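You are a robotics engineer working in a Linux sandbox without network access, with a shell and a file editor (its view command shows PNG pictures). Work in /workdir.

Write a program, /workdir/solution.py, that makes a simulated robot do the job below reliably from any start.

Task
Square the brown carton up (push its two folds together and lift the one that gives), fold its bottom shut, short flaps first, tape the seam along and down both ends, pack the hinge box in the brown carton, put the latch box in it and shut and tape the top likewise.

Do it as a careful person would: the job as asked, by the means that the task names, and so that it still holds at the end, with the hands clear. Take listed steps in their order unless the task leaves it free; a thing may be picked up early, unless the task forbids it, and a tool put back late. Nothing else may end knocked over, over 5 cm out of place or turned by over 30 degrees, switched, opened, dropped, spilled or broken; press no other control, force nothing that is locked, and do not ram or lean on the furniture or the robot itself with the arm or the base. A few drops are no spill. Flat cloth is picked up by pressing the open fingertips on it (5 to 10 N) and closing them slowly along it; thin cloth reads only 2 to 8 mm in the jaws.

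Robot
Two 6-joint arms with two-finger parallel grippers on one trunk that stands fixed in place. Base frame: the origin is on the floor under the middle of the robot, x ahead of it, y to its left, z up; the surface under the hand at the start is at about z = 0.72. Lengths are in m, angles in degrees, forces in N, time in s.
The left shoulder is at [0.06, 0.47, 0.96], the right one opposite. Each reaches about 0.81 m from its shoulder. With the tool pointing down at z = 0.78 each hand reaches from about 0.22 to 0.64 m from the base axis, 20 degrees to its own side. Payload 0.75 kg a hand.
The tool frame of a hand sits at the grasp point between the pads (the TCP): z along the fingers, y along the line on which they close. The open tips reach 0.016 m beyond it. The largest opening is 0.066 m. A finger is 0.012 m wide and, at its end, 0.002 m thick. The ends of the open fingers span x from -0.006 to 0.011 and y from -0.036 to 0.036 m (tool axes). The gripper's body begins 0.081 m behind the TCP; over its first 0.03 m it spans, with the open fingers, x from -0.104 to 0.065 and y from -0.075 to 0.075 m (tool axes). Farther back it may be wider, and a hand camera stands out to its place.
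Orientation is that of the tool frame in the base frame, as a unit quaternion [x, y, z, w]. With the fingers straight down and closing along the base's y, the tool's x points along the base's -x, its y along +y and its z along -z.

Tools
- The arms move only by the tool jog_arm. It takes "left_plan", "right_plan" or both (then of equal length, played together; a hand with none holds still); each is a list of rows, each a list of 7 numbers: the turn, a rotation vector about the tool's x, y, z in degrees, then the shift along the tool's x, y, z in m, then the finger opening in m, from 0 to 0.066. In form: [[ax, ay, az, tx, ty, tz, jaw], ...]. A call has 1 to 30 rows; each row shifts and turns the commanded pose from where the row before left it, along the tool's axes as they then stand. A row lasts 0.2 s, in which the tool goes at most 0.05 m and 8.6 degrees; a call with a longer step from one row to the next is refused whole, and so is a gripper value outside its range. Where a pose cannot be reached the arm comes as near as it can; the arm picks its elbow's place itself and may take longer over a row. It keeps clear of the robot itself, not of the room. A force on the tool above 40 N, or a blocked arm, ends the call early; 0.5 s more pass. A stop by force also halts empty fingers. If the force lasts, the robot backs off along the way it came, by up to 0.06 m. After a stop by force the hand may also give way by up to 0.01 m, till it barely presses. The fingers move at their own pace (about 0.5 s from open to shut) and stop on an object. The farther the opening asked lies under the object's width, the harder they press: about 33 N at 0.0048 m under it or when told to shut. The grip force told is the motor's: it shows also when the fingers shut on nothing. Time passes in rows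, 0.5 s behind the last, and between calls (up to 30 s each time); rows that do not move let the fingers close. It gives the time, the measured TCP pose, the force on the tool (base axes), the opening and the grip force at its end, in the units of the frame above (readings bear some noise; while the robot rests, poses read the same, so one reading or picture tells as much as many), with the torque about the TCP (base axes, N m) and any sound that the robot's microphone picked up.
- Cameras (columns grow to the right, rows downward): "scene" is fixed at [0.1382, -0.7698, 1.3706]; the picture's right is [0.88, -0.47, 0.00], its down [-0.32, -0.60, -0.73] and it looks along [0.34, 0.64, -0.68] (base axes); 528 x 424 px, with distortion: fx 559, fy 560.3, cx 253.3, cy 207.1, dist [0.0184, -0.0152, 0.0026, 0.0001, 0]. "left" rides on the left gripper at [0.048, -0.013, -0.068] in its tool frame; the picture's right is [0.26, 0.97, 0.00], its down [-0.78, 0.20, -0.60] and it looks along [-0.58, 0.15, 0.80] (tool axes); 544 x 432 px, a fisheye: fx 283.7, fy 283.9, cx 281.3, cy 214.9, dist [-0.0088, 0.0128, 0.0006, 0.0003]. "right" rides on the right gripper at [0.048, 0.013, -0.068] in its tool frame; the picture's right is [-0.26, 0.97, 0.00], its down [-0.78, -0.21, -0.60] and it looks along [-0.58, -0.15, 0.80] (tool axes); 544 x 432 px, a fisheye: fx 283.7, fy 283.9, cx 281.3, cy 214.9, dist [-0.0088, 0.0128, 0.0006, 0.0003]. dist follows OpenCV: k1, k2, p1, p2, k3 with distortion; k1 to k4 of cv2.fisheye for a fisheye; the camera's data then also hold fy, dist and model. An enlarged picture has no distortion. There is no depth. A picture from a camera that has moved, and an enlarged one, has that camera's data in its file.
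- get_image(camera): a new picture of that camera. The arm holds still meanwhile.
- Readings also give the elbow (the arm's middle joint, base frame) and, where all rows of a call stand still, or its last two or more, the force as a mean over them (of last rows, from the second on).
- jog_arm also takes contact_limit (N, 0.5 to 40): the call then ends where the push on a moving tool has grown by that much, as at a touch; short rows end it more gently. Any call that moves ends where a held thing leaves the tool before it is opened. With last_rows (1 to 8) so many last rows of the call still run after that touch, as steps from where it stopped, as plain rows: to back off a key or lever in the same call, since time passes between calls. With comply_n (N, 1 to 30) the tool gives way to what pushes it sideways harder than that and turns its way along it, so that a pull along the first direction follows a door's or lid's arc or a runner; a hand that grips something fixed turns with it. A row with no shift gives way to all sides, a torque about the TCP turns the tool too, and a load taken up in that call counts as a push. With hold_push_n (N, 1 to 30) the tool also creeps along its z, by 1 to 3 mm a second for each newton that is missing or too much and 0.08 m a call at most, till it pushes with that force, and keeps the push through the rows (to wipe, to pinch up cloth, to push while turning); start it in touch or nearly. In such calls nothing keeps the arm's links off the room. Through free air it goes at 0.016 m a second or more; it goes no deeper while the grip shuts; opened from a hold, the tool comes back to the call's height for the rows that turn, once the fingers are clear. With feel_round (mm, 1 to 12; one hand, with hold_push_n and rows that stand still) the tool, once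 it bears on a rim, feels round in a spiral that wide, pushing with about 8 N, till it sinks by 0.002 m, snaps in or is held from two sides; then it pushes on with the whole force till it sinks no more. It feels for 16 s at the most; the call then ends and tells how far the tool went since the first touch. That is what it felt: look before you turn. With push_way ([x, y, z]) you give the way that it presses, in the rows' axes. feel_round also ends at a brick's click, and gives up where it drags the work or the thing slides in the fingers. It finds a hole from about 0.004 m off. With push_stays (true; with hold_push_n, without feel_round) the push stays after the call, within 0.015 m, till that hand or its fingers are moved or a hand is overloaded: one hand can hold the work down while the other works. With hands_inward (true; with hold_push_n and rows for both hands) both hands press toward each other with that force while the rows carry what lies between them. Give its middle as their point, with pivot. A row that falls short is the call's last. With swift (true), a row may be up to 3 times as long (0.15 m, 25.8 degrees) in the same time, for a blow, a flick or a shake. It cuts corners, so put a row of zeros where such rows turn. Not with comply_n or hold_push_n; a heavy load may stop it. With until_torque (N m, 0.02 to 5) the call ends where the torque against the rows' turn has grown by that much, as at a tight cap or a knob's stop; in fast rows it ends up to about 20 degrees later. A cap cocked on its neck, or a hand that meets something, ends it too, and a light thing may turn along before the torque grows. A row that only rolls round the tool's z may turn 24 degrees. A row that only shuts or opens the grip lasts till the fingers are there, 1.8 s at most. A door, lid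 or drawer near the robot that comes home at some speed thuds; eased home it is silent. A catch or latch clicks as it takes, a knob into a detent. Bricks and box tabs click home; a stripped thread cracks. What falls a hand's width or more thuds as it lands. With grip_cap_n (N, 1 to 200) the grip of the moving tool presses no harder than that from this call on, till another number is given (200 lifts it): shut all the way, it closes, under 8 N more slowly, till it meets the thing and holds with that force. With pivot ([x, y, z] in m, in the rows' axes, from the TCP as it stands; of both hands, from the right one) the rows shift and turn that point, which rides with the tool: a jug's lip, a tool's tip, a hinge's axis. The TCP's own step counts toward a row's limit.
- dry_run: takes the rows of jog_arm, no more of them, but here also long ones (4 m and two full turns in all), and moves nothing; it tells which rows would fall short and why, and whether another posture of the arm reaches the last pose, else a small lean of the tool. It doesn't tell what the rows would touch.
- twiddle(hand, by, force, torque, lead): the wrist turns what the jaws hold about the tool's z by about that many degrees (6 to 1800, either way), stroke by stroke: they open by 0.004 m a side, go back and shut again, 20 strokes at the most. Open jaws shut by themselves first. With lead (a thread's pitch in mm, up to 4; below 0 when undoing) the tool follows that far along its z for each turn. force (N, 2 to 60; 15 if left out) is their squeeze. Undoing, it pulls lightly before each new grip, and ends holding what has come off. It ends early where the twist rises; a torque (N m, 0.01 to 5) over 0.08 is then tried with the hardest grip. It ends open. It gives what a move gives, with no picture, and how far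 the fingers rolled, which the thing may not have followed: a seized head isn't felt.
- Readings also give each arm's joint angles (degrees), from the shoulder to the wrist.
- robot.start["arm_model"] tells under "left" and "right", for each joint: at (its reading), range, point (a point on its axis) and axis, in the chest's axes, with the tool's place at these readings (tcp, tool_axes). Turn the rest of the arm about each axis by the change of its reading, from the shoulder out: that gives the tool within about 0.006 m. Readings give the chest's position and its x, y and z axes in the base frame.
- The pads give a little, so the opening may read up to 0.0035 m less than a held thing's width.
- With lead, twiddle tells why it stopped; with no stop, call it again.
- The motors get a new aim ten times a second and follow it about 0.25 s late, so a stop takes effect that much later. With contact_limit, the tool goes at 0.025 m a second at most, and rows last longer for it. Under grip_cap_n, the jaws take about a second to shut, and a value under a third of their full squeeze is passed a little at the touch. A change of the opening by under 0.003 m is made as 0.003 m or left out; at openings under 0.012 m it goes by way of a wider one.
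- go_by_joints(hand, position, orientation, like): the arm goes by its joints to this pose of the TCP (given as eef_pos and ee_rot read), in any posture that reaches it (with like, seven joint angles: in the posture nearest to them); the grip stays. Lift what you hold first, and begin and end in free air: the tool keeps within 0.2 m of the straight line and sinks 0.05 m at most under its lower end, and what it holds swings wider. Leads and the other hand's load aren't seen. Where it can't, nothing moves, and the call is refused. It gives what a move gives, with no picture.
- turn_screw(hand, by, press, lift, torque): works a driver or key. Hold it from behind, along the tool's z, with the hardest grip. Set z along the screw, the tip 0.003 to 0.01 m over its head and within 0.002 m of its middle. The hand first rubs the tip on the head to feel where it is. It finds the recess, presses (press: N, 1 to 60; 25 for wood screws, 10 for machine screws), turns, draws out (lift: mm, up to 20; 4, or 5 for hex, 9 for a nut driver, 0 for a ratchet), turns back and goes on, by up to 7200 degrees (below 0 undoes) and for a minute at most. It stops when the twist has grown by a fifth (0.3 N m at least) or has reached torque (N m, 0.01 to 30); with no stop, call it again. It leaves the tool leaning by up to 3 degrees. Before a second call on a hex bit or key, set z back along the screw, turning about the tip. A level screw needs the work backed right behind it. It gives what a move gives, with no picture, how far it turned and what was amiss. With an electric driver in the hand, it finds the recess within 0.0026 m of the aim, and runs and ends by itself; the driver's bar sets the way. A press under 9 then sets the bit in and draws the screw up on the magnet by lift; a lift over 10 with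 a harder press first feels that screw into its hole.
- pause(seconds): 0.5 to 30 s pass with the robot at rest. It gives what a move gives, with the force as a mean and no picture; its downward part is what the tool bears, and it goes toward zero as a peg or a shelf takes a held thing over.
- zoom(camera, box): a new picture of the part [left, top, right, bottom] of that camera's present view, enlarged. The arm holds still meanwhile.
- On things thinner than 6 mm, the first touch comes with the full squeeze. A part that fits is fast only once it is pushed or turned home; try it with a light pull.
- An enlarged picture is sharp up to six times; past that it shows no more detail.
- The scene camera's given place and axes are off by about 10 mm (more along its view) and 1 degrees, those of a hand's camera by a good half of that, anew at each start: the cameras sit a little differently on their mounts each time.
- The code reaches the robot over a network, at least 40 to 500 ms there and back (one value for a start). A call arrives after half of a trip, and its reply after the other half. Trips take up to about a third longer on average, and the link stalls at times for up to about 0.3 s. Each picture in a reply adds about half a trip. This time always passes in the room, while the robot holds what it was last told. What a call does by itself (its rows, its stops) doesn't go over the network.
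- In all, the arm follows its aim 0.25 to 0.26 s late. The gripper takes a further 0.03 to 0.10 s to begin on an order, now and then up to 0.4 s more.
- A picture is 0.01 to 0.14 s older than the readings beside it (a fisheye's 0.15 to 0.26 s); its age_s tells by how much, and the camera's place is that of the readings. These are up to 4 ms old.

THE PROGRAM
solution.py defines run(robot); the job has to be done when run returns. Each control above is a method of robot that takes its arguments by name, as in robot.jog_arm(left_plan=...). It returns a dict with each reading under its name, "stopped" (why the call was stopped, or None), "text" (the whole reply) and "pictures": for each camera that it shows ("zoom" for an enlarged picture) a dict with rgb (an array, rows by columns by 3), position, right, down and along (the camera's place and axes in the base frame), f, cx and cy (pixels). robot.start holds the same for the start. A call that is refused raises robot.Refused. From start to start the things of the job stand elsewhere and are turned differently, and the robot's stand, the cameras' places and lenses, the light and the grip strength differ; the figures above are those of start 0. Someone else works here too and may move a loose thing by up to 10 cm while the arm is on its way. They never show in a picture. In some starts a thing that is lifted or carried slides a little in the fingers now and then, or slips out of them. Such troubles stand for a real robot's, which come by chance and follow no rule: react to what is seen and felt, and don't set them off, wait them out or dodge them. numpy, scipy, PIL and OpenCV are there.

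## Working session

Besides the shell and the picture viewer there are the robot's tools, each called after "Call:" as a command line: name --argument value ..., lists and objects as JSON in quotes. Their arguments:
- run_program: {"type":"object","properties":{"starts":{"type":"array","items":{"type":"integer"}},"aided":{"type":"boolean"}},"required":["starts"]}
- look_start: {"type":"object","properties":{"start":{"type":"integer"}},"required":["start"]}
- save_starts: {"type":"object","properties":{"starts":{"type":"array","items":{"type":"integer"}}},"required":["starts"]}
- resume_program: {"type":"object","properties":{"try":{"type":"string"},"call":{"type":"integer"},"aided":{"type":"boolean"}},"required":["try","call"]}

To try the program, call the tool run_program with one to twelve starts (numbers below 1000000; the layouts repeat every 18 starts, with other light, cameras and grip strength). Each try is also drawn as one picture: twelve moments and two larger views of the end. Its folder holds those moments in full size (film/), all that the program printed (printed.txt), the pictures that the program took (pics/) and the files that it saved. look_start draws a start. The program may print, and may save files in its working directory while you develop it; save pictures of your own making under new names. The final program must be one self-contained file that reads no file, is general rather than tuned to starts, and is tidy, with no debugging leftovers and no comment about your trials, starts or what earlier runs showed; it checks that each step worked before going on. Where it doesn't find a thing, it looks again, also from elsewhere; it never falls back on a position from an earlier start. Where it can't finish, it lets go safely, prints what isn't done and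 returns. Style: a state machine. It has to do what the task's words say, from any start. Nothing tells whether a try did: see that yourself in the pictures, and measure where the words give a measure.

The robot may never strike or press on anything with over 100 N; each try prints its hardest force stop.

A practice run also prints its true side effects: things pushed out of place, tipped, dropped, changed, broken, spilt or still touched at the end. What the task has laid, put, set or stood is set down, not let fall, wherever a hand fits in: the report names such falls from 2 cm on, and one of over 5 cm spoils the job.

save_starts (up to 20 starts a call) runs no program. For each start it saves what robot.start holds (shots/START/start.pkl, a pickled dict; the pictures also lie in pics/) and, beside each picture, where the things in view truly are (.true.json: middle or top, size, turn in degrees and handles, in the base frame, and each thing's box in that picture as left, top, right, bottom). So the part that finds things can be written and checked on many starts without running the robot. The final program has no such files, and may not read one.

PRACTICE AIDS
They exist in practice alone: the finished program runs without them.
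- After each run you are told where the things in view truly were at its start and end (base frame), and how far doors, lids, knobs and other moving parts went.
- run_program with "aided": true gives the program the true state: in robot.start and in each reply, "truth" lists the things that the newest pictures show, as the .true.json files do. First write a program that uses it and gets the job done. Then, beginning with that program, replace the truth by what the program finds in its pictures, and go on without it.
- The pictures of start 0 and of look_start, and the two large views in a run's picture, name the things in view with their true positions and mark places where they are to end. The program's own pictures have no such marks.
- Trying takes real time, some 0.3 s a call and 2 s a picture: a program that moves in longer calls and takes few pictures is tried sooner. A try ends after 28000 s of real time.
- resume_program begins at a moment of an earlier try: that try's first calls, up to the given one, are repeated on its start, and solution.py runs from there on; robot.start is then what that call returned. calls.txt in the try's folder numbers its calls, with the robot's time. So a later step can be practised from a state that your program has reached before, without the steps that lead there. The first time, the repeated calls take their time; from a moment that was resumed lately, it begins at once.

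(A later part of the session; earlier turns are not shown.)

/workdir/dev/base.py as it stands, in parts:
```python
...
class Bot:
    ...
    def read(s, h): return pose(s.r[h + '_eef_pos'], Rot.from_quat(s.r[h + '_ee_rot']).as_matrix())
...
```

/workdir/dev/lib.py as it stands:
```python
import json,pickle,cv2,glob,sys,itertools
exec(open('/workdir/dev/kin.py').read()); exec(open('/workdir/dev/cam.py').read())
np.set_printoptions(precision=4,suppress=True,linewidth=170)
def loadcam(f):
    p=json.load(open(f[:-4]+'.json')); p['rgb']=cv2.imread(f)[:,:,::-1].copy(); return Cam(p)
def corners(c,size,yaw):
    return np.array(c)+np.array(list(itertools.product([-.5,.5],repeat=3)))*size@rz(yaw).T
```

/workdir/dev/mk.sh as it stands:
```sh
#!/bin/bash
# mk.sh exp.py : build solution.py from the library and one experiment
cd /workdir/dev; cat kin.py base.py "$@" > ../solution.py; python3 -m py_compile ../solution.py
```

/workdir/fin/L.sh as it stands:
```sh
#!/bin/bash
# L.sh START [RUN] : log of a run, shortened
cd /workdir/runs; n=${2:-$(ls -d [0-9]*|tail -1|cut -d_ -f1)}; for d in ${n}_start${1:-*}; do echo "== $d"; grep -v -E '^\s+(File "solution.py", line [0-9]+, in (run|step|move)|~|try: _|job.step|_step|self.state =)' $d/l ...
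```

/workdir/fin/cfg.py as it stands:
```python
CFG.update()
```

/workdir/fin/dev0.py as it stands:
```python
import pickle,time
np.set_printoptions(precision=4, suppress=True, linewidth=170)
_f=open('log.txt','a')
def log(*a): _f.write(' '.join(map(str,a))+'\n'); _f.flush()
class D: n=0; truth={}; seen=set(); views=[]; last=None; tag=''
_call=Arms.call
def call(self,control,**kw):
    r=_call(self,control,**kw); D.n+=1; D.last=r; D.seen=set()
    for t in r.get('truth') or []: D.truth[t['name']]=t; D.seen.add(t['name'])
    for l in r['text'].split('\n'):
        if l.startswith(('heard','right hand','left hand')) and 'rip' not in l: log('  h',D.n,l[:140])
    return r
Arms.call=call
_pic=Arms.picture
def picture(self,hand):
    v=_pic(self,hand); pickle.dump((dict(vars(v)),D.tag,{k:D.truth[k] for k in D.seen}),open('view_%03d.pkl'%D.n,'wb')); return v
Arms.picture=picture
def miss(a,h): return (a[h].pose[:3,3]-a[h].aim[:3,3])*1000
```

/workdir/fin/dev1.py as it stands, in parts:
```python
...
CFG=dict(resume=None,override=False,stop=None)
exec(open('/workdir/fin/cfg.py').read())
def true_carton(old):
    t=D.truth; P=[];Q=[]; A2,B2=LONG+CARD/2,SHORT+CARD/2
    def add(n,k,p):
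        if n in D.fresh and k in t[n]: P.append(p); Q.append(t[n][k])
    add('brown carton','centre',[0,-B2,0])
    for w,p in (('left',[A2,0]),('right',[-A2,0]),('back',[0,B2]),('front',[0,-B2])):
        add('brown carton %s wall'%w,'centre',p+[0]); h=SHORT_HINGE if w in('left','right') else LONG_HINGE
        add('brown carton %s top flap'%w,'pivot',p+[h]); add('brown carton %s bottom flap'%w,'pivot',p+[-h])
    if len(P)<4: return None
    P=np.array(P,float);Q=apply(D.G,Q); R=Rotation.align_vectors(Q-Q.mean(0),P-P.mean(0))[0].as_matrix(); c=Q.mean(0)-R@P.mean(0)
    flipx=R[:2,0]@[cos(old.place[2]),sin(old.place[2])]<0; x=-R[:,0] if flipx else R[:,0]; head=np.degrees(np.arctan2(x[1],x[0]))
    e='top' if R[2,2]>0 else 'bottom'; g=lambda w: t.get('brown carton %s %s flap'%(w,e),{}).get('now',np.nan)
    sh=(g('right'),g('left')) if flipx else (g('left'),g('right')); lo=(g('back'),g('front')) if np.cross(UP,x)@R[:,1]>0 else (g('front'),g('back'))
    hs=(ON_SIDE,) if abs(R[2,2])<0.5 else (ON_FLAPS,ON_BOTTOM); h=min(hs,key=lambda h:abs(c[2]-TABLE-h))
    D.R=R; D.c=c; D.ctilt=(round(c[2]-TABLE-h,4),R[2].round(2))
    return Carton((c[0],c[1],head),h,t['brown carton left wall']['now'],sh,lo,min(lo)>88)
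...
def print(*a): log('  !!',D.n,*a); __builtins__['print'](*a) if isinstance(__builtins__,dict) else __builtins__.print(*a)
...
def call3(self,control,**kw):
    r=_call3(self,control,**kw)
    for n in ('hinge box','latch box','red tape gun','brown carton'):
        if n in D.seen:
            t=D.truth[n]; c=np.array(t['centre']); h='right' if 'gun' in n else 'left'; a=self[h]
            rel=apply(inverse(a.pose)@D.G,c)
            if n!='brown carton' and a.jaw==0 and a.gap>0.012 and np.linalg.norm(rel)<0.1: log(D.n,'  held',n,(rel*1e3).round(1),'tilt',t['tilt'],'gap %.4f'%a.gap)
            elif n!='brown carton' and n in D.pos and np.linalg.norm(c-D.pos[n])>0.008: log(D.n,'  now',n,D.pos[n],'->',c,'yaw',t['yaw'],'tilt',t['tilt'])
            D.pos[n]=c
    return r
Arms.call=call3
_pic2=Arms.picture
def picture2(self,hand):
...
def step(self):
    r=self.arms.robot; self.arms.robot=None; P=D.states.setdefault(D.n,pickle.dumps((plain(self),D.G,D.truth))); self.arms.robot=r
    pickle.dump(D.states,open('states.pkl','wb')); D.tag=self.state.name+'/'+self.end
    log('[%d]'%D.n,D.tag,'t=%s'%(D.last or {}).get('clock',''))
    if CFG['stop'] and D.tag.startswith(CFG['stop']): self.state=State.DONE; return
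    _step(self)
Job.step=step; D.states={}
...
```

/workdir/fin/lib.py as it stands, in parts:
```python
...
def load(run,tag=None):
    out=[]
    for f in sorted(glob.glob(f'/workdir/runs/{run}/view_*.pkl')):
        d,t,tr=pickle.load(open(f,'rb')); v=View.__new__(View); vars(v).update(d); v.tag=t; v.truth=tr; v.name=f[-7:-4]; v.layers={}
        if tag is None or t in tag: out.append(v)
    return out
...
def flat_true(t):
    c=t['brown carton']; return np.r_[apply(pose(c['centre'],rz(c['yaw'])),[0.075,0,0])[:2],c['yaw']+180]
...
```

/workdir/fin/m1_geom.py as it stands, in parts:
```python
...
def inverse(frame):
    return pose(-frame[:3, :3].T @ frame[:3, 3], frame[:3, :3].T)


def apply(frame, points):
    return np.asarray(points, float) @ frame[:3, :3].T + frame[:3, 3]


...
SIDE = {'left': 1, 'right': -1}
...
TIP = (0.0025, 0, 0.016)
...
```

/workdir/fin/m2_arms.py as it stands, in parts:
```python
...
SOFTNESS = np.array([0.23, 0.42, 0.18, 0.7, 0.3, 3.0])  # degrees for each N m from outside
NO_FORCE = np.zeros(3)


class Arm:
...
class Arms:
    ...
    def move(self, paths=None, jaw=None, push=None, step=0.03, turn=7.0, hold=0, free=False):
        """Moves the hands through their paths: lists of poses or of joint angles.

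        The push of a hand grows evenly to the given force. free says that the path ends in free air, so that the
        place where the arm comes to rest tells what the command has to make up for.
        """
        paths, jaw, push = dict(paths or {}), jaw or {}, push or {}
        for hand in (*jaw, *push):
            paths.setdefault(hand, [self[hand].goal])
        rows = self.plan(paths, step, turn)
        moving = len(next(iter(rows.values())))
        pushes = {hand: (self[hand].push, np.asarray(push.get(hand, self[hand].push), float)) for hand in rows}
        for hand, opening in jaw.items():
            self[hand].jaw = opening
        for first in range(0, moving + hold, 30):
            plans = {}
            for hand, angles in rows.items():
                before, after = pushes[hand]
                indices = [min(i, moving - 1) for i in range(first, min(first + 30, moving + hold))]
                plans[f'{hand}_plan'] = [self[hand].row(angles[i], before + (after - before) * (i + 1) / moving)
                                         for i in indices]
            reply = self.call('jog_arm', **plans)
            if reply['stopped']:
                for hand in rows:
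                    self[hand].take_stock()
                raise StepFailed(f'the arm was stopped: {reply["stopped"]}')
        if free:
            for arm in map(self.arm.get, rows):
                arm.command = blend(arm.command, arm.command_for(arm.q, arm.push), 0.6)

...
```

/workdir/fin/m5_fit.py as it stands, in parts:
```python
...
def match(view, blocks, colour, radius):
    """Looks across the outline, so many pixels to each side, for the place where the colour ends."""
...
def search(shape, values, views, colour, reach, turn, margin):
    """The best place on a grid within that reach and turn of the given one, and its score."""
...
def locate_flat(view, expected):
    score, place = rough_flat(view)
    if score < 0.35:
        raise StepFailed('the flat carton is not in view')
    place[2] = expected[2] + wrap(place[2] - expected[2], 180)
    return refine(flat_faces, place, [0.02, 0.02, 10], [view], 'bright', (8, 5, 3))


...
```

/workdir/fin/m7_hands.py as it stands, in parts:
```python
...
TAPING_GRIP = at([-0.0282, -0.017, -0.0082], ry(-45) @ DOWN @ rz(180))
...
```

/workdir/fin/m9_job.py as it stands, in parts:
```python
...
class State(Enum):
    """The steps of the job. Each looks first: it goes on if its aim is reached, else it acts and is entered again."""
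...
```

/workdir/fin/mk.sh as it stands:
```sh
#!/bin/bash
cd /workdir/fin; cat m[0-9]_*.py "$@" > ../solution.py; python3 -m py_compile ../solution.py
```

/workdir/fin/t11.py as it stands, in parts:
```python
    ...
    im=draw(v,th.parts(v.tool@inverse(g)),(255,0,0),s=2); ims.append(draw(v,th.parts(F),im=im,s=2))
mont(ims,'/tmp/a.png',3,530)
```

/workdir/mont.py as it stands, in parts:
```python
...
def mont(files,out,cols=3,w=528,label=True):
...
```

```bash
cd /workdir/fin; export OMP_NUM_THREADS=1 OPENBLAS_NUM_THREADS=1; grep -E '^(8[4-9]|9[0-9]|10[0-4]) ' ../runs/067_start5/moves.txt | grep drag | cut -c1-120 | tr -s ' '; cat > t12.py <<'E'
from lib import *
for run in sys.argv[1:]:
  for v in load(run,('FETCH_FLAT/bottom',)):
    if 'brown carton' in v.truth:
        try: p=locate_flat(v,flat_true(v.truth))
        except StepFailed: p=None
        print(run,v.name,flat_true(v.truth),p)
E
python3 t12.py 067_start5 067_start2; grep -E '^(15[89]|16[0-9]|17[0-4]) ' ../runs/067_start2/moves.txt | tr -s ' ' | cut -c1-190
```

```text
84 drag_flat:1066 r tip [ 0.3665 -0.2301 0.7454] miss [-0.3 0.5 0.6] F [2. 0. 5.] gap 0.0660
85 drag_flat:1067 r tip [ 0.3641 -0.2321 0.7323] miss [-2.7 -1.5 -0.5] F [-4. -2. 22.] gap 0.0653
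86 drag_flat:1068 r tip [ 0.416 -0.0566 0.7328] miss [ 6. -6.6 -0. ] F [ -9. -16. 19.] gap 0.0649
87 drag_flat:1069 l tip [0.3614 0.404 0.9749] miss [ 1.7 2.4 -2.8] F [-4. 2. -2.] gap 0.0656 | r tip [ 0.4135 -0.0519
88 drag_flat:1070 r tip [ 0.4126 -0.0504 0.8497] miss [ 2.6 -0.4 -3.1] F [ 1. 0. -6.] gap 0.0660
91 drag_flat:1064 r tip [ 0.4129 -0.0564 0.8509] miss [-0.9 -2.2 -1.9] F [-11. -15. -1.] gap 0.0660
93 drag_flat:1066 r tip [ 0.4133 -0.0545 0.7434] miss [-0.4 -0.2 -1.4] F [-0. 0. 3.] gap 0.0660
94 drag_flat:1067 r tip [ 0.4128 -0.0549 0.7325] miss [-1. -0.6 -0.3] F [ 0. 1. 20.] gap 0.0649
95 drag_flat:1068 r tip [ 0.4175 -0.0545 0.7327] miss [ 7.5 -4.5 -0.1] F [ -4. -11. 15.] gap 0.0651
96 drag_flat:1069 l tip [0.3631 0.4033 0.9764] miss [ 3.4 1.8 -1.3] F [-2. 1. -1.] gap 0.0656 | r tip [ 0.4129 -0.049 
97 drag_flat:1070 r tip [ 0.4107 -0.051 0.8542] miss [ 0.7 -1. 1.4] F [ 1. 0. -6.] gap 0.0660
100 drag_flat:1064 r tip [ 0.4146 -0.0546 0.8523] miss [ 1.3 -2.1 -0.5] F [-12. -14. -0.] gap 0.0660
102 drag_flat:1066 r tip [ 0.4126 -0.0523 0.7434] miss [-0.7 0.2 -1.4] F [1. 2. 4.] gap 0.0660
103 drag_flat:1067 r tip [ 0.4117 -0.053 0.7329] miss [-1.6 -0.5 0.1] F [-8. -9. 20.] gap 0.0649
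104 drag_flat:1068 r tip [ 0.4163 -0.0531 0.7324] miss [ 6.3 -3.1 -0.4] F [ 2. -2. 16.] gap 0.0658
067_start5 081 [ 0.37 -0.21 90.  ] [ 0.3669 -0.2106 89.8985]
067_start5 083 [ 0.37 -0.21 90.  ] [ 0.3674 -0.2108 89.8258]
067_start5 090 [ 0.4203 -0.0341 81.    ] [ 0.4171 -0.0345 80.4491]
067_start5 092 [ 0.4203 -0.0341 81.    ] [ 0.418  -0.0341 80.5664]
067_start5 099 [ 0.4193 -0.0311 81.    ] [ 0.4165 -0.0327 80.8102]
067_start5 101 [ 0.4193 -0.0311 81.    ] [ 0.4166 -0.0317 80.8146]
067_start5 108 [ 0.4183 -0.0291 81.    ] [ 0.4156 -0.03   81.048 ]
067_start5 110 [ 0.4183 -0.0291 81.    ] [ 0.4168 -0.0298 81.1315]
067_start5 117 [ 0.4156 -0.0283 82.    ] [ 0.4127 -0.029  81.4218]
067_start5 119 [ 0.4156 -0.0283 82.    ] [ 0.4127 -0.0281 81.4739]
067_start5 126 [ 0.4132 -0.0286 84.    ] [ 0.4109 -0.0298 84.1072]
067_start5 128 [ 0.4132 -0.0286 84.    ] [ 0.4114 -0.0287 84.1359]
067_start2 087 [  0.451   -0.1358 117.    ] [  0.4545  -0.1321 117.7088]
067_start2 089 [  0.451   -0.1358 117.    ] [  0.4548  -0.1323 117.7021]
067_start2 096 [ 0.4207 -0.0381 99.    ] [ 0.4222 -0.0367 99.5067]
067_start2 098 [ 0.4207 -0.0381 99.    ] [ 0.4234 -0.0354 99.3845]
067_start2 105 [ 0.4178 -0.0366 96.    ] [ 0.4197 -0.034  96.5165]
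067_start2 107 [ 0.4178 -0.0366 96.    ] [ 0.4205 -0.0335 96.4125]
067_start2 114 [ 0.4129 -0.0369 93.    ] [ 0.4151 -0.0346 93.7208]
158 rest:1372 r tip [ 0.3597 -0.3982 0.9816] miss [ 0.2 1.3 -0.1] F [9. 3. 3.] gap 0.0658
159 square:1087 l tip [0.4023 0.1783 0.8796] miss [ 0.2 2.5 -0.4] F [2. 1. 5.] gap 0.0000 | r tip [ 0.4286 -0.2458 0.8782] miss [-0.4 -2.4 -1.8] F [-9. -3. 1.] gap 0.0000
160 square:1088 l tip [0.4021 0.1742 0.7353] miss [-0.1 -1.6 0.3] F [-7. 4. 6.] gap 0.0000 | r tip [ 0.429 -0.2405 0.7369] miss [-0.1 2.9 1.9] F [-8. -3. 6.] gap 0.0000
161 square:1089 l tip [0.4019 0.1757 0.7189] miss [-0.3 -0. 1.9] F [-18. 14. 28.] gap 0.0000 | r tip [ 0.4268 -0.2412 0.7197] miss [-2.3 2.2 2.7] F [-17. -8. 25.] gap 0.0000
162 square:1091 l tip [0.4036 0.1706 0.7205] miss [ 1.2 -0.1 -1.9] F [-0. 1. -7.] gap 0.0000 | r tip [ 0.4308 -0.2366 0.7301] miss [2. 1.8 1.7] F [ 9. 2. -7.] gap 0.0000
163 square:1099 l tip [0.4044 0.1551 0.7213] miss [ 1.2 -0.6 0.8] F [-6. 5. 6.] gap 0.0000 | r tip [ 0.4264 -0.2244 0.723 ] miss [-0.9 -0.9 -2. ] F [-8. -3. 5.] gap 0.0000
164 square:1099 l tip [0.4036 0.1531 0.7214] miss [ 0.5 -0.6 1.3] F [-6. 4. 5.] gap 0.0000 | r tip [ 0.4267 -0.2199 0.7239] miss [-0.7 -0.5 -2.5] F [-7. -3. 3.] gap 0.0000
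165 square:1099 l tip [0.4037 0.1522 0.72 ] miss [0.4 0.4 0.3] F [-6. 6. 6.] gap 0.0000 | r tip [ 0.4278 -0.2174 0.7244] miss [ 0.5 -2. -3. ] F [-7. -5. 2.] gap 0.0000
166 square:1099 l tip [0.4042 0.1526 0.7195] miss [ 0.9 2.8 -0.4] F [-6. 10. 8.] gap 0.0000 | r tip [ 0.4301 -0.217 0.7246] miss [ 3.1 -5.5 -3.6] F [-3. -8. -0.] gap 0.0000
167 square:1099 l tip [0.4047 0.1527 0.7194] miss [ 1.3 4.9 -0.9] F [-8. 12. 7.] gap 0.0000 | r tip [ 0.4314 -0.2169 0.7243] miss [ 5.2 -9.4 -4.6] F [ 3. -8. -3.] gap 0.0000
168 square:1099 l tip [0.4058 0.1526 0.7193] miss [ 2.5 6.9 -1.4] F [-9. 14. 10.] gap 0.0000 | r tip [ 0.4312 -0.2168 0.7241] miss [ 6. -13.3 -5.6] F [ 2. -13. -4.] gap 0.0000
169 square:1105 r tip [ 0.4325 -0.2156 0.7501] miss [ 7.7 -16.1 -3.8] F [ 10. -10. -9.] gap 0.0000
170 square:1106 l tip [0.4096 0.1634 0.7193] miss [0. 0. 0.] F [-3. 2. 4.] gap 0.0000 | r tip [ 0.4677 -0.1757 0.8633] miss [0. 0. 0.] F [6. 4. 0.] gap 0.0000
171 recover:1600 l tip [0.4104 0.1636 0.7197] miss [0.8 0.3 0.4] F [ 1. -0. -2.] gap 0.0000 | r tip [ 0.4667 -0.1766 0.8621] miss [-1. -0.9 -1.2] F [11. 4. -3.] gap 0.0000
172 recover:1605 l tip [0.4071 0.1779 0.9698] miss [-1.4 1.8 2.1] F [-0. -1. -6.] gap 0.0000
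173 recover:1605 r tip [ 0.4634 -0.1902 0.9706] miss [-3.2 -2.2 3.3] F [-0. 1. -7.] gap 0.0000
174 rest:1372 l tip [0.3569 0.3972 0.981 ] miss [-2.6 -1.7 0.3] F [10. -4. 0.] gap 0.0000 | r tip [ 0.354 -0.3965 0.986 ] miss [-5.5 2.5 5.4] F [10. 3. 1.] gap 0.0000
```

```bash
cd /workdir/runs/067_start2; ls film pics | head -30; sed -n '168,173p' calls.txt | cut -c1-250; tail -c 1500 printed.txt | head -5 | cut -c1-200
```

```text
film:
00_0s.png
01_26s.png
02_48s.png
03_80s.png
04_107s.png
05_134s.png
06_161s.png
07_209s.png
08_262s.png
09_332s.png
10_390s.png
11_472s.png

pics:
000_left.json
000_left.png
000_right.json
000_right.png
000_scene.json
000_scene.png
004_left.json
004_left.png
006_left.json
006_left.png
009_left.json
009_left.png
011_left.json
011_left.png
016_left.json
168 360.8 s jog_arm
169 364.2 s jog_arm
170 369.5 s jog_arm
171 370.5 s jog_arm
172 375.0 s jog_arm
173 377.4 s jog_arm
While making room: the hinge box is not in the jaws.
While squaring the carton up: the arm was stopped: stopped in row 23 (right hand): the arm was blocked; the commanded pose is now the measured one.
While squaring the carton up: the carton is not to be seen as it should stand.
While squaring the carton up: the carton is not to be seen as it should stand.
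While squaring the carton up: the carton is not to be seen as it should stand.
```

View /workdir/runs/067_start2/film.png

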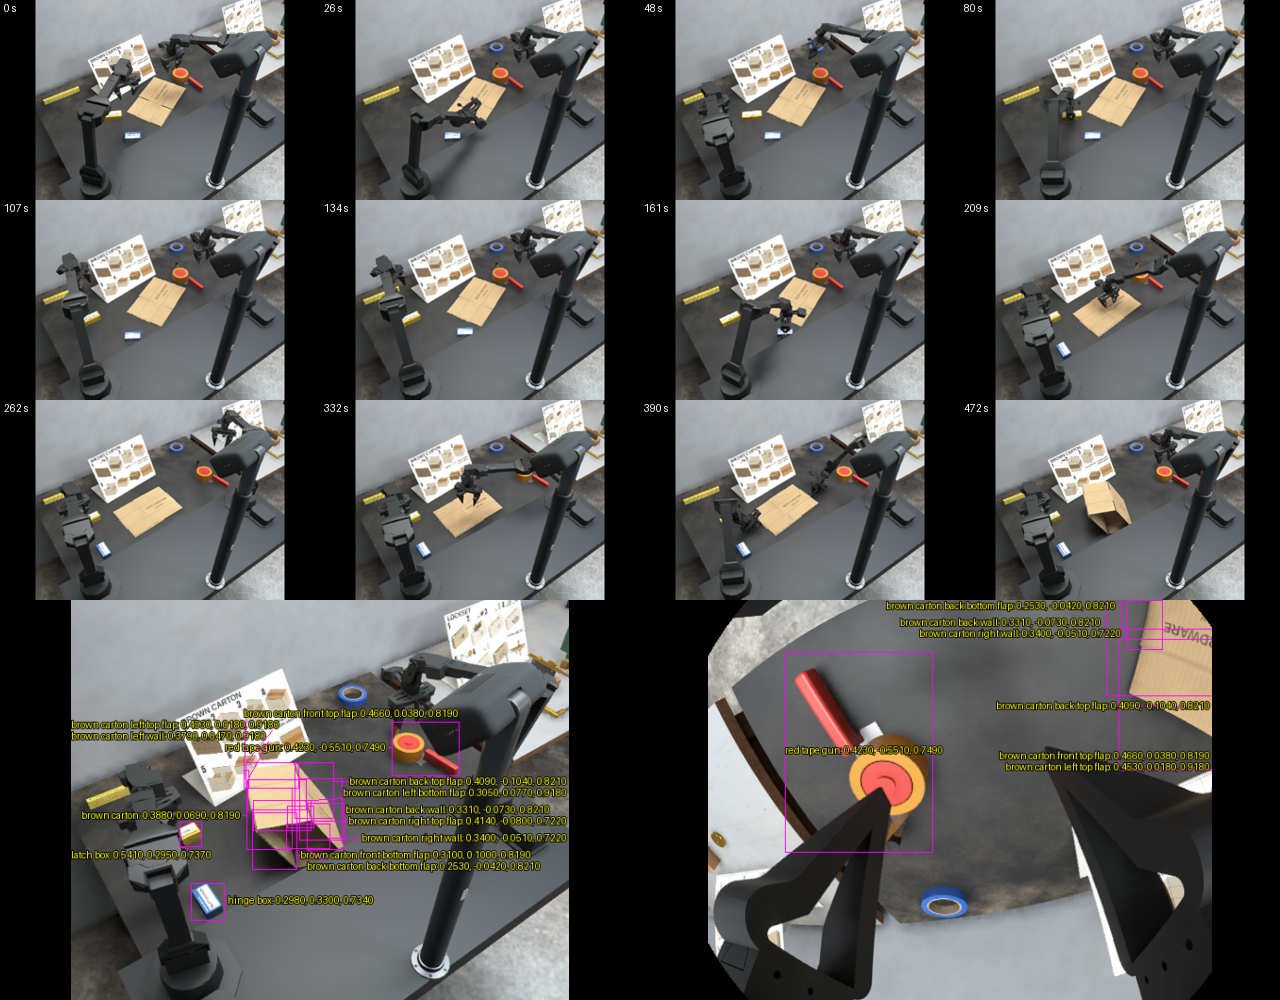

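```bash
cd /workdir/runs; for s in 1 3 4; do grep -E 'square:(1099|1105|1106)' 067_start$s/moves.txt | tail -3 | tr -s ' ' | sed 's/gap 0.0000//g'| cut -c1-170; done; grep -E 'square:(1099|1105|1106|1108|1109)' 067_start2/moves.txt | tail -5 | tr -s ' ' | sed 's/gap 0.0000//g'| cut -c1-170; cd ../fin; ./L.sh 3 | grep -v -E 'held|confirm|locate' | grep -E 'tints|!!|snap|carton' | cut -c1-140 | tail -14; ./L.sh 4 | grep -E -B3 -A3 '!!' | grep -v confirm | cut -c1-120 | head -40
```

```text
126 square:1099 l tip [0.4298 0.157 0.719 ] miss [ 5.7 8.4 -2.3] F [-9. 14. 8.]  | r tip [ 0.422 -0.2132 0.7248] miss [ 7.3 -11.9 -1.7] F [ -9. -16. 8.] 
127 square:1105 r tip [ 0.4213 -0.2117 0.7506] miss [ 6.5 -14.5 -3.8] F [ 4. -11. -8.] 
128 square:1106 l tip [0.4318 0.1613 0.7192] miss [ 5.7 6.8 -1.1] F [-2. 7. 5.]  | r tip [ 0.4222 -0.0779 0.8723] miss [ 4.3 -2. 4.9] F [-9. -9. 6.] 
126 square:1099 l tip [0.4222 0.154 0.7192] miss [ 5.3 7.6 -2. ] F [-8. 15. 11.]  | r tip [ 0.4199 -0.2162 0.7249] miss [ 4.4 -12.5 -4.2] F [ -7. -15. 6.] 
127 square:1105 r tip [ 0.4204 -0.215 0.7477] miss [ 4.8 -15.4 -6.6] F [ 4. -14. -9.] 
128 square:1106 l tip [0.4254 0.159 0.7192] miss [ 6.3 6.7 -0.8] F [1. 7. 7.]  | r tip [ 0.4185 -0.081 0.8716] miss [ 2.1 -2. 4.1] F [-8. -9. 7.] 
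156 square:1099 l tip [0.4321 0.1577 0.7193] miss [ 6.2 8.1 -1.9] F [-8. 14. 8.]  | r tip [ 0.4025 -0.2118 0.7245] miss [ 5.1 -12.6 -3.7] F [ -8. -19. 6.] 
157 square:1105 r tip [ 0.4032 -0.2093 0.749 ] miss [ 5.5 -14.2 -5.6] F [ 5. -12. -8.] 
158 square:1106 l tip [0.435 0.1613 0.7194] miss [ 6.9 5.8 -0.9] F [2. 6. 5.]  | r tip [ 0.4115 -0.0754 0.8727] miss [ 3.9 -0.9 5. ] F [-7. -9. 8.] 
184 square:1099 l tip [0.4078 0.1518 0.721 ] miss [7.3 6.2 3.2] F [-6. 15. 16.]  | r tip [ 0.4318 -0.2172 0.7268] miss [ 5.1 -13.8 -5. ] F [ -1. -14. -7.] 
185 square:1105 r tip [ 0.434 -0.2145 0.7498] miss [ 7.6 -15.1 -4. ] F [ 8. -10. -8.] 
186 square:1106 l tip [0.407 0.154 0.7216] miss [3.3 2.2 1.3] F [ 3. 0. -6.]  | r tip [ 0.4191 -0.0842 0.8641] miss [ 0.3 -3.6 -3.3] F [-9. -8. 2.] 
187 square:1108 l tip [0.4034 0.179 0.8749] miss [ 1.2 3.2 -5.1] F [ -0. 0. -10.] 
188 square:1109 r tip [0.4112 0.0345 0.8127] miss [ 0.2 -5.7 -9.1] F [ -9. -12. 2.] 
 tints [0.34 0.01 0.55]
 h 321 heard: snap
331 carton x 0.3106 y -0.0704 h 135.0 z 0.121 sh 90.7 S 87 86 L 52 52 q 0.93 err 0.0 0.9 h -0.4 sh 0 F 0 0 0 0
334 carton x 0.3102 y -0.0702 h 134.8 z 0.121 sh 90.7 S 87 86 L 52 52 q 0.91 0.91 0.91 err -0.3 1.2 h -0.6 sh 0 F 0 0 0 0
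346 carton x 0.3547 y -0.1290 h 132.9 z 0.121 sh 90.5 S 87 86 L 52 52 q 0.94 err -1.0 1.0 h -0.7 sh 0 F 0 0 0 0
 tints [0.35 0.02 0.53]
 h 381 heard: snap
393 carton x 0.3584 y -0.1303 h 133.5 z 0.121 sh 90.7 S 87 86 L 52 52 q 0.95 err -0.8 1.1 h -0.6 sh 0 F 0 0 0 0
 tints [0.35 0. 0.56]
 h 422 heard: snap
440 carton x 0.3591 y -0.1275 h 134.5 z 0.121 sh 90.6 S 87 86 L 52 52 q 0.96 err -0.6 0.3 h -0.6 sh 0 F 0 0 0 0
 tints [0.34 0. 0.52]
 h 475 heard: snap
 !! 484 n
438 held red tape gun [ 25.2 -17.4 29.7] tilt 3 gap 0.0218
 h 439 heard: thud
439 now red tape gun [ 0.436 -0.544 0.897] -> [ 0.453 -0.675 0.747] yaw 11.0 tilt 176
 !! 439 While taping the seam: the arm was stopped: stopped in row 5 (right hand): the held thing left the tool; the com
[442] TAPE/bottom t=999.1
445 carton x 0.3639 y -0.1827 h 127.6 z 0.121 sh 92.8 S 87 87 L 50 51 q 0.87 0.96 err 0.7 -1.2 h 0.2 sh 0 F -2 -2 -3 -1
448 carton x 0.3649 y -0.1822 h 128.2 z 0.121 sh 92.8 S 90 87 L 51 54 q 0.95 err 1.6 -0.7 h 0.8 sh 0 F 1 -2 -2 1
--
467 locate tape gun None true [ 0.444 -0.68 10.303] z 0.747 tilt 176
469 locate tape gun None true [ 0.444 -0.68 10.303] z 0.747 tilt 176
471 locate tape gun None true [ 0.444 -0.68 10.303] z 0.747 tilt 176
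 !! 471 While taping the seam: the tape gun is not to be seen.
[473] TAPE/bottom t=1051.2
476 carton x 0.3522 y -0.1308 h 132.3 z 0.121 sh 91.0 S 90 90 L 52 51 q 0.95 err 0.9 -1.0 h -0.1 sh 0 F 2 2 -1 -2
479 locate tape gun None true [ 0.444 -0.68 10.303] z 0.747 tilt 176
--
483 locate tape gun None true [ 0.444 -0.68 10.303] z 0.747 tilt 176
485 locate tape gun None true [ 0.444 -0.68 10.303] z 0.747 tilt 176
487 locate tape gun None true [ 0.444 -0.68 10.303] z 0.747 tilt 176
 !! 487 While taping the seam: the tape gun is not to be seen.
[489] TAPE/bottom t=1079.9
Traceback (most recent call last):
RuntimeError: too many visits

 !! 489 n
 raise RuntimeError('too many visits')
RuntimeError: too many visits
```

```bash
cd /workdir/fin; export OMP_NUM_THREADS=1 OPENBLAS_NUM_THREADS=1; cat > H.py <<'E'
import sys,re,numpy as np
# held lines, only when they change
last=None
for l in open(f'/workdir/runs/{sys.argv[1]}/log.txt'):
    m=re.match(r'(\d+)\s+held (.*?) \[(.*)\] tilt (\d+) gap (.*)',l)
    if m:
        v=np.array([*map(float,m[3].split()),int(m[4])])
        if last is None or last[0]!=m[2] or int(m[1])>last[2]+3 or np.abs(v-last[1]).max()>4: print(m[1],m[2][-9:],v.round().astype(int),m[5]); last=[m[2],v,0]
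        last[2]=int(m[1])
    elif re.search('!!|snap|thud|now|tints',l): print(' '.join(l.split())[:110])
E
python3 H.py 067_start4 | sed -n '5,75p' | paste - - | cut -c1-200; cat > V.py <<'E'
from lib import *
ims=[]; cols=int(sys.argv[1])
for a in sys.argv[2:]:
    if 'start' in a: vs={int(v.name):v for v in load(a)}; continue
    v=vs[int(a)]; im=v.rgb[:,:,::-1].copy(); cv2.putText(im,v.name+' '+v.hand+' '+v.tag,(60,20),0,0.6,(0,255,255),1); ims.append(im)
mont(ims,'/tmp/a.png',cols,min(544,1600//cols))
E
ls ../runs/067_start3/look* | cut -d_ -f3 | tr '\n' ' '; python3 V.py 4 067_start3 189 190 236 237 345 346 439 440
```

```text
230  tape gun [ 24 -18  32   7] 0.0218	233  tape gun [ 21 -17  37 100] 0.0218
249  tape gun [ 21 -20  36  94] 0.0234	253  tape gun [ 22 -15  40  97] 0.0218
257  tape gun [ 22 -18  38  12] 0.0218	259  tape gun [ 25 -18  36   5] 0.0218
260  tape gun [ 27 -18  34   0] 0.0218	291  tape gun [ 26 -18  28   0] 0.0218
292  tape gun [ 24 -18  30   5] 0.0218	293  tape gun [ 23 -18  33  11] 0.0218
295  tape gun [ 24 -16  33  99] 0.0218	314  tape gun [ 24 -15  36  94] 0.0222
316  tape gun [ 25 -14  36 100] 0.0218	319  tape gun [ 24 -18  35  10] 0.0218
322  tape gun [ 27 -18  32   1] 0.0218	350  tape gun [ 26 -17  27   0] 0.0218
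352  tape gun [ 23 -18  32  10] 0.0218	354  tape gun [ 25 -16  33  99] 0.0218
378  tape gun [ 25 -18  31   7] 0.0218	381  tape gun [ 26 -19  29   2] 0.0218
409  tape gun [ 25 -18  27   0] 0.0218	411  tape gun [ 24 -18  30   5] 0.0218
413  tape gun [ 25 -17  31  95] 0.0218	437  tape gun [ 26 -18  29   4] 0.0218
h 439 heard: thud	439 now red tape gun [ 0.436 -0.544 0.897] -> [ 0.453 -0.675 0.747] yaw 11.0 tilt 176
!! 439 While taping the seam: the arm was stopped: stopped in row 5 (right hand): the held thing left the tool	!! 471 While taping the seam: the tape gun is not to be seen.
!! 487 While taping the seam: the tape gun is not to be seen.	!! 489 n
136.pkl 148.pkl 157.pkl 167.pkl 178.pkl 190.pkl 237.pkl 284.pkl 331.pkl 334.pkl 346.pkl 393.pkl 440.pkl 
```

View /tmp/a.png

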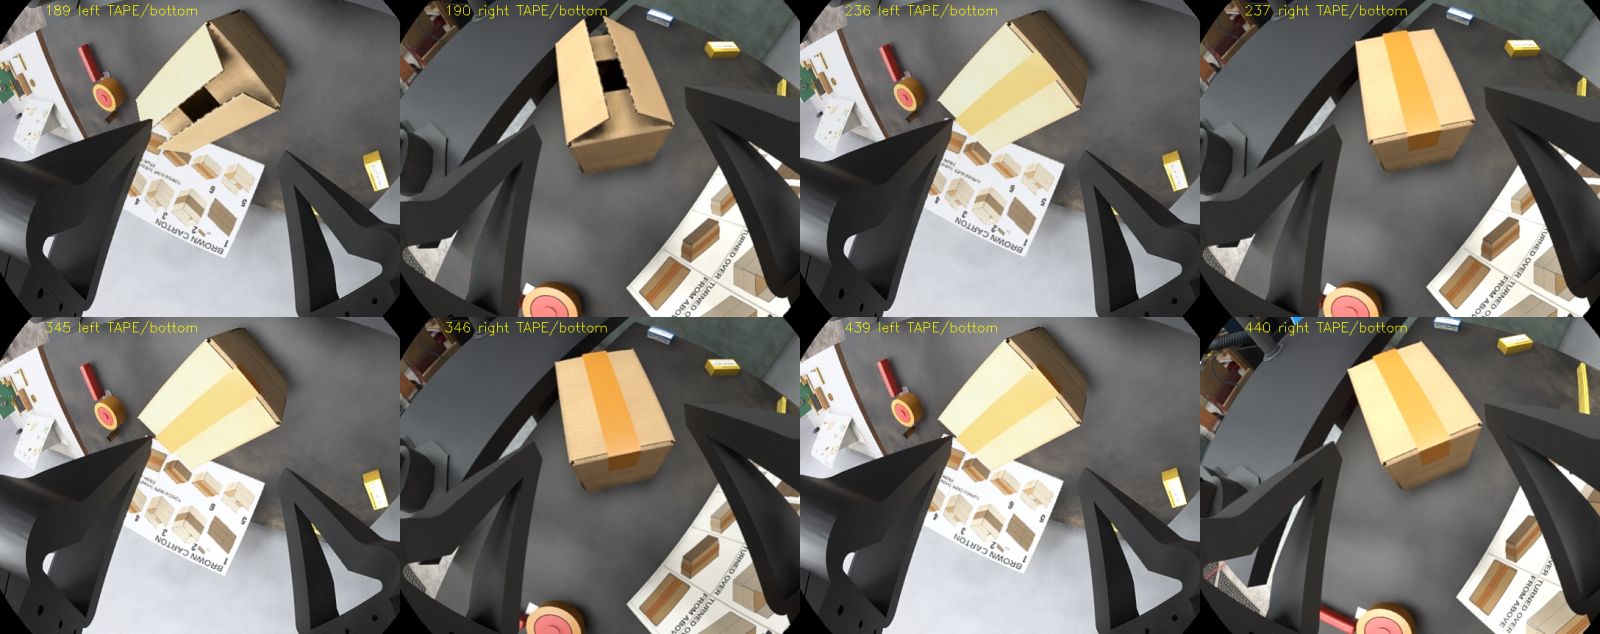

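```bash
cd /workdir/fin; python3 H.py 067_start3 | grep -v box | sed -n '2,45p' | paste - - - | cut -c1-200; grep -E '^(19[0-9]|20[0-9]|21[0-9]|22[0-9]) ' ../runs/067_start3/moves.txt | tr -s ' ' | sed 's/gap 0.0[0-9]*//g' | grep run_tape | cut -c1-100
```

```text
199  tape gun [ 30 -16  33   0] 0.0217	203  tape gun [ 22 -18  32  92] 0.0217	218  tape gun [ 26 -18  31  92] 0.0217
h 225 heard: snap	227  tape gun [ 29 -16  36   6] 0.0217	231  tape gun [ 31 -17  35   1] 0.0217
tints [ 0.35 -0. 0.57]	246  tape gun [ 28 -16  33   0] 0.0217	250  tape gun [ 21 -18  31  92] 0.0217
265  tape gun [ 26 -18  30  91] 0.0217	h 272 heard: snap	274  tape gun [ 28 -16  35   5] 0.0217
278  tape gun [ 30 -16  34   0] 0.0217	tints [0.34 0.01 0.55]	293  tape gun [ 33 -16  33   0] 0.0217
295  tape gun [ 29 -16  37   9] 0.0217	297  tape gun [ 23 -18  35  98] 0.0217	307  tape gun [ 22 -24  32  97] 0.0251
308  tape gun [ 29 -18  33  97] 0.0217	312  tape gun [ 29 -25  31  91] 0.0248	316  tape gun [ 31 -24  31  85] 0.0251
317  tape gun [ 30 -28  30  80] 0.0273	318  tape gun [ 40 -18  28  91] 0.0220	h 321 heard: snap
321  tape gun [ 42 -16  36   6] 0.0220	tints [0.35 0.02 0.53]	355  tape gun [ 29 -16  34   0] 0.0217
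359  tape gun [ 21 -18  33  93] 0.0217	375  tape gun [ 26 -18  30  91] 0.0217	h 381 heard: snap
383  tape gun [ 27 -16  37   5] 0.0217	387  tape gun [ 30 -16  36   0] 0.0217	tints [0.35 0. 0.56]
402  tape gun [ 32 -17  33   0] 0.0217	404  tape gun [ 30 -17  36   7] 0.0217	406  tape gun [ 22 -18  34  97] 0.0217
417  tape gun [ 28 -18  33  97] 0.0217	h 422 heard: snap	430  tape gun [ 31 -16  37   9] 0.0217
433  tape gun [ 34 -16  35   2] 0.0217	tints [0.34 0. 0.52]	449  tape gun [ 32 -16  33   0] 0.0217
453  tape gun [ 25 -18  31  92] 0.0217	468  tape gun [ 29 -18  29  90] 0.0217	
203 run_tape:1305 r tip [ 0.5588 -0.3502 1.0446] miss [ 0.2 -1.3 0.8] F [-14. 2. -8.] 
206 run_tape:1309 l tip [ 0.3426 -0.1132 0.9606] miss [ 0. 0.5 -3.6] F [-6. 14. -1.] 
207 run_tape:1310 l tip [ 0.3432 -0.1145 0.8903] miss [ 0.7 -0.9 -5.9] F [-1. -1. 22.] 
208 run_tape:1312 r tip [ 0.531 -0.3182 0.9588] miss [-0.6 -0. -2.6] F [14. -1. -7.] 
209 run_tape:1313 r tip [ 0.528 -0.3164 0.959 ] miss [-2.8 1. -1.5] F [17. -5. -6.] 
210 run_tape:1314 r tip [ 0.5273 -0.3148 0.9851] miss [-4.7 2. -1.7] F [ 5. -2. -11.] 
211 run_tape:1315 r tip [ 0.4833 -0.265 1.0523] miss [-1.2 0.6 -1. ] F [14. 1. -3.] 
212 run_tape:1316 r tip [ 0.4829 -0.2657 1.0502] miss [-0.6 -2.1 -1.6] F [11. 1. 4.] 
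213 run_tape:1317 r tip [ 0.4231 -0.1985 1.0657] miss [-1.1 0.3 -2.4] F [9. 2. 7.] 
214 run_tape:1318 l tip [ 0.3372 -0.1037 0.9358] miss [ 1.4 2.5 -3.4] F [ 3. -8. -4.] 
216 run_tape:1319 l tip [ 0.3723 -0.0622 0.9279] miss [ 1.4 -0.8 -1.2] F [-12. 13. -1.] 
217 run_tape:1320 l tip [ 0.3703 -0.059 0.8904] miss [-0.7 2.4 -5.7] F [ 3. -1. 20.] 
219 run_tape:1321 r tip [ 0.2466 -0.0001 1.0545] miss [ 3.1 -3.9 -3.4] F [ 1. -12. 1.] 
220 run_tape:1322 r tip [0.1985 0.0529 0.9997] miss [-0.3 -1.6 -3.3] F [-1. 1. 0.] 
221 run_tape:1323 r tip [0.2001 0.0506 0.9941] miss [ 2.2 -5.1 -5.6] F [-4. 9. -1.] 
222 run_tape:1324 r tip [0.2014 0.0506 0.9734] miss [ 4.4 -5.4 -1.6] F [-4. 3. 0.] 
223 run_tape:1325 r tip [0.1972 0.0562 0.978 ] miss [ 2. -2.2 -7.2] F [ -0. 3. -10.] 
225 run_tape:1326 r tip [ 0.2741 -0.0337 1.1564] miss [-2.3 -1.1 -7.3] F [ -0. 3. -10.] 
226 run_tape:1329 l tip [ 0.3917 -0.0103 0.9783] miss [0.8 1.1 2.2] F [ 0. -1. -5.] 
```

```bash
cd /workdir/fin; export OMP_NUM_THREADS=1 OPENBLAS_NUM_THREADS=1; for r in 067_start1 067_start3; do grep -E 'run_tape:13(13|14|22|23|24)' ../runs/$r/moves.txt | head -10| tr -s ' ' | sed 's/gap 0.0[0-9]*//g; s/run_tape//; s/r tip .*miss//' | paste - - - - - ; done;  grep -E 'run_tape' ../runs/066_start0/moves.txt | tail -8| tr -s ' ' | sed 's/gap 0.0[0-9]*//g; s/run_tape//; s/r tip .*miss//' | paste - - - -; python3 -c "
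from lib import *
print(inverse(TAPING_GRIP)[:3,3], TAPING_GRIP)"; ls ../runs/067_start4/view_4[4-9]* | cut -d_ -f3 | tr '\n' ' '; python3 V.py 3 067_start4 465 467 469 471 296 297
```

```text
209 :1313  [-1. -1.6 -2. ] F [18. -5. -5.] 	210 :1314  [-1.7 -0.1 -3.8] F [ 4. -4. -12.] 	220 :1322  [ 1.9 -1.1 -3.5] F [-1. 2. 1.] 	221 :1323  [ 3.4 -3.3 -7.1] F [-5. 12. -2.] 	222 :1324  [ 5.1 -4.5 -3.8] F [-4. 6. 2.] 
386 :1313  [ 1. 0. -1.2] F [16. -5. -9.] 	387 :1314  [-4.3 -0.3 -3.1] F [ 3. -2. -13.] 	397 :1322  [ 0.8 -0.1 -3.2] F [-2. 4. 0.] 	398 :1323  [ 2.6 -2.8 -3.9] F [-5. 8. -1.] 	399 :1324  [ 3.9 -5.8 -2.6] F [-5. 5. 0.] 
209 :1313  [-2.8 1. -1.5] F [17. -5. -6.] 	210 :1314  [-4.7 2. -1.7] F [ 5. -2. -11.] 	220 :1322  [-0.3 -1.6 -3.3] F [-1. 1. 0.] 	221 :1323  [ 2.2 -5.1 -5.6] F [-4. 9. -1.] 	222 :1324  [ 4.4 -5.4 -1.6] F [-4. 3. 0.] 
256 :1313  [-0.3 -1.7 -3. ] F [18. -5. -6.] 	257 :1314  [-2.4 -0.5 -5.1] F [ 4. -3. -12.] 	267 :1322  [ 1. -3.2 -5.1] F [-1. 1. 0.] 	268 :1323  [ 5.7 -7.7 -4.3] F [-4. 8. -2.] 	269 :1324  [ 6.5 -8.9 -2.5] F [-3. 3. -0.] 
408 :1235 l tip [ 0.3684 -0.0619 0.816 ] miss [-2.1 1.6 -5.9] F [-2. 5. 19.] 	410 :1236  [ 5.8 -4.5 -2.7] F [ 1. -11. 2.] 	411 :1237  [ 2. -2.9 -2.6] F [-0. 2. 0.] 	412 :1238  [ 3.4 -5.7 -3. ] F [-3. 5. -1.] 
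413 :1239  [ 4.5 -7.4 -2.9] F [-5. 4. -0.] 	414 :1240  [ 4.2 -8.5 -6.1] F [ -0. 5. -10.] 	416 :1241  [-0.2 -1.8 -6.8] F [ 0. 3. -9.] 	417 :1244 l tip [ 0.3897 -0.0153 0.9002] miss [-0.9 -1.9 -1.6] F [ 12. -12. -3.] 
[ 0.0282 -0.017   0.0301] [[ 0.7071  0.      0.7071 -0.0413]
 [ 0.     -1.      0.     -0.017 ]
 [ 0.7071  0.     -0.7071  0.0013]
 [ 0.      0.      0.      1.    ]]
444.pkl 445.pkl 447.pkl 448.pkl 459.pkl 460.pkl 463.pkl 465.pkl 467.pkl 469.pkl 471.pkl 475.pkl 476.pkl 479.pkl 481.pkl 483.pkl 485.pkl 487.pkl 
```

```bash
cd /workdir/fin; export OMP_NUM_THREADS=1 OPENBLAS_NUM_THREADS=1; ls ../runs/067_start4/view_29* ../runs/067_start3/view_20* | cut -d_ -f3 | tr '\n' ' '; python3 V.py 3 067_start4 465 467 471 294 296 067_start3 204
```

```text
202.pkl 204.pkl 205.pkl 294.pkl 296.pkl 297.pkl 
```

View /tmp/a.png

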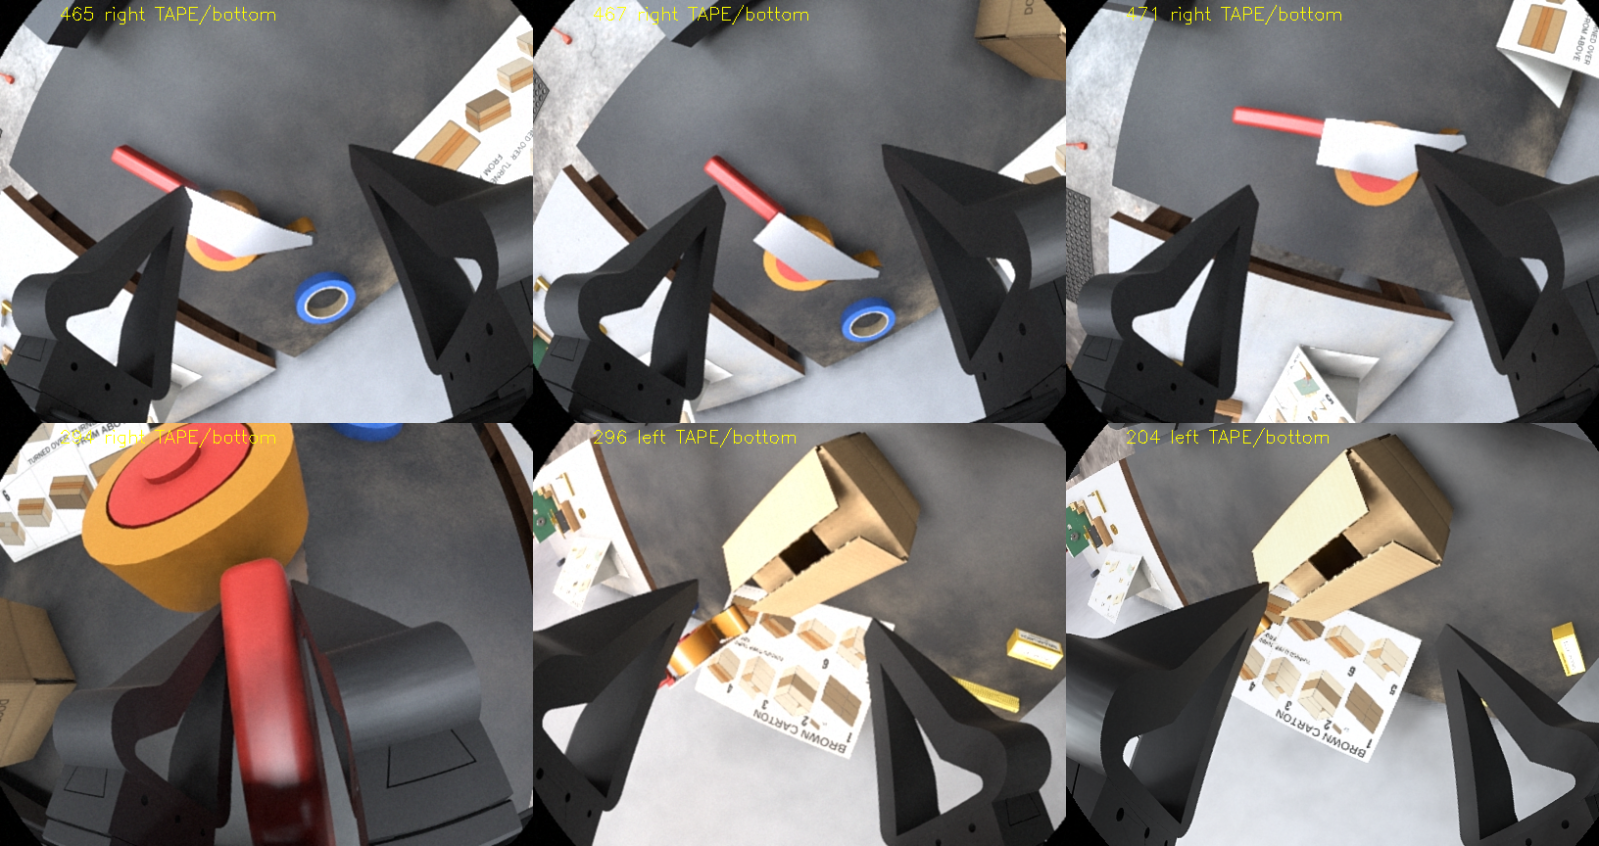

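```bash
cd /workdir/fin; python3 - <<'E'
s=open('m2_arms.py').read()
s=s.replace("NO_FORCE = np.zeros(3)\n","NO_FORCE = np.zeros(3)\nROWS = 30  # the most that one call takes\n")
s=s.replace("range(0, moving + hold, 30)","range(0, moving + hold, ROWS)").replace("min(first + 30, moving + hold)","min(first + ROWS, moving + hold)")
open('m2_arms.py','w').write(s)
s=open('dev1.py').read()
s=s.replace("""            if n!='brown carton' and a.jaw==0 and a.gap>0.012 and np.linalg.norm(rel)<0.1: log(D.n,'  held',n,(rel*1e3).round(1),'tilt',t['tilt'],'gap %.4f'%a.gap)
""","""            if n!='brown carton' and a.jaw==0 and abs(a.gap-{'h':0.0475,'l':0.0445,'r':0.0235}[n[0]])<(0.006 if h=='right' else 0.0014) and np.linalg.norm(rel)<0.1:
                o=D.rel.get(n)
                if o is None or D.n>o[1]+3 or np.abs(rel-o[0]).max()>0.004: log(D.n,'  held',n,(rel*1e3).round().astype(int),'tilt',t['tilt'],'gap %.4f'%a.gap); o=D.rel[n]=[rel,0]
                o[1]=D.n
""")
s=s.replace("""            D.pos[n]=c
""","""            D.pos[n]=c
    if CFG.get('trace') and D.tag.startswith(CFG['trace']) and control=='jog_arm':
        T=D.truth; c=T['brown carton']; log(D.n,'tr',c['centre'],c['yaw'],c['tilt'],'sh',T['brown carton left wall']['now'],*['%s %s F%s'%(h[0],(apply(self[h].pose,TIP)*1e3).round().astype(int),np.round(r[h+'_wrist_force']).astype(int)) for h in SIDE])
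""")
s=s.replace("def true_carton","ROWS=CFG.get('rows',30)\ndef true_carton",1)
s=s.replace("    if CFG['stop'] and D.tag.startswith(CFG['stop']): self.state=State.DONE; return\n","    D.steps=getattr(D,'steps',0)+1\n    if CFG['stop'] and D.tag.startswith(CFG['stop']) or D.steps>CFG.get('steps',999): self.state=State.DONE; return\n")
open('dev1.py','w').write(s)
E
echo "CFG.update(resume=('067_start2',158),rows=3,trace='SQUARE',steps=1)" > cfg.py; ./mk.sh dev0.py dev1.py
```

```text
(no output)
```

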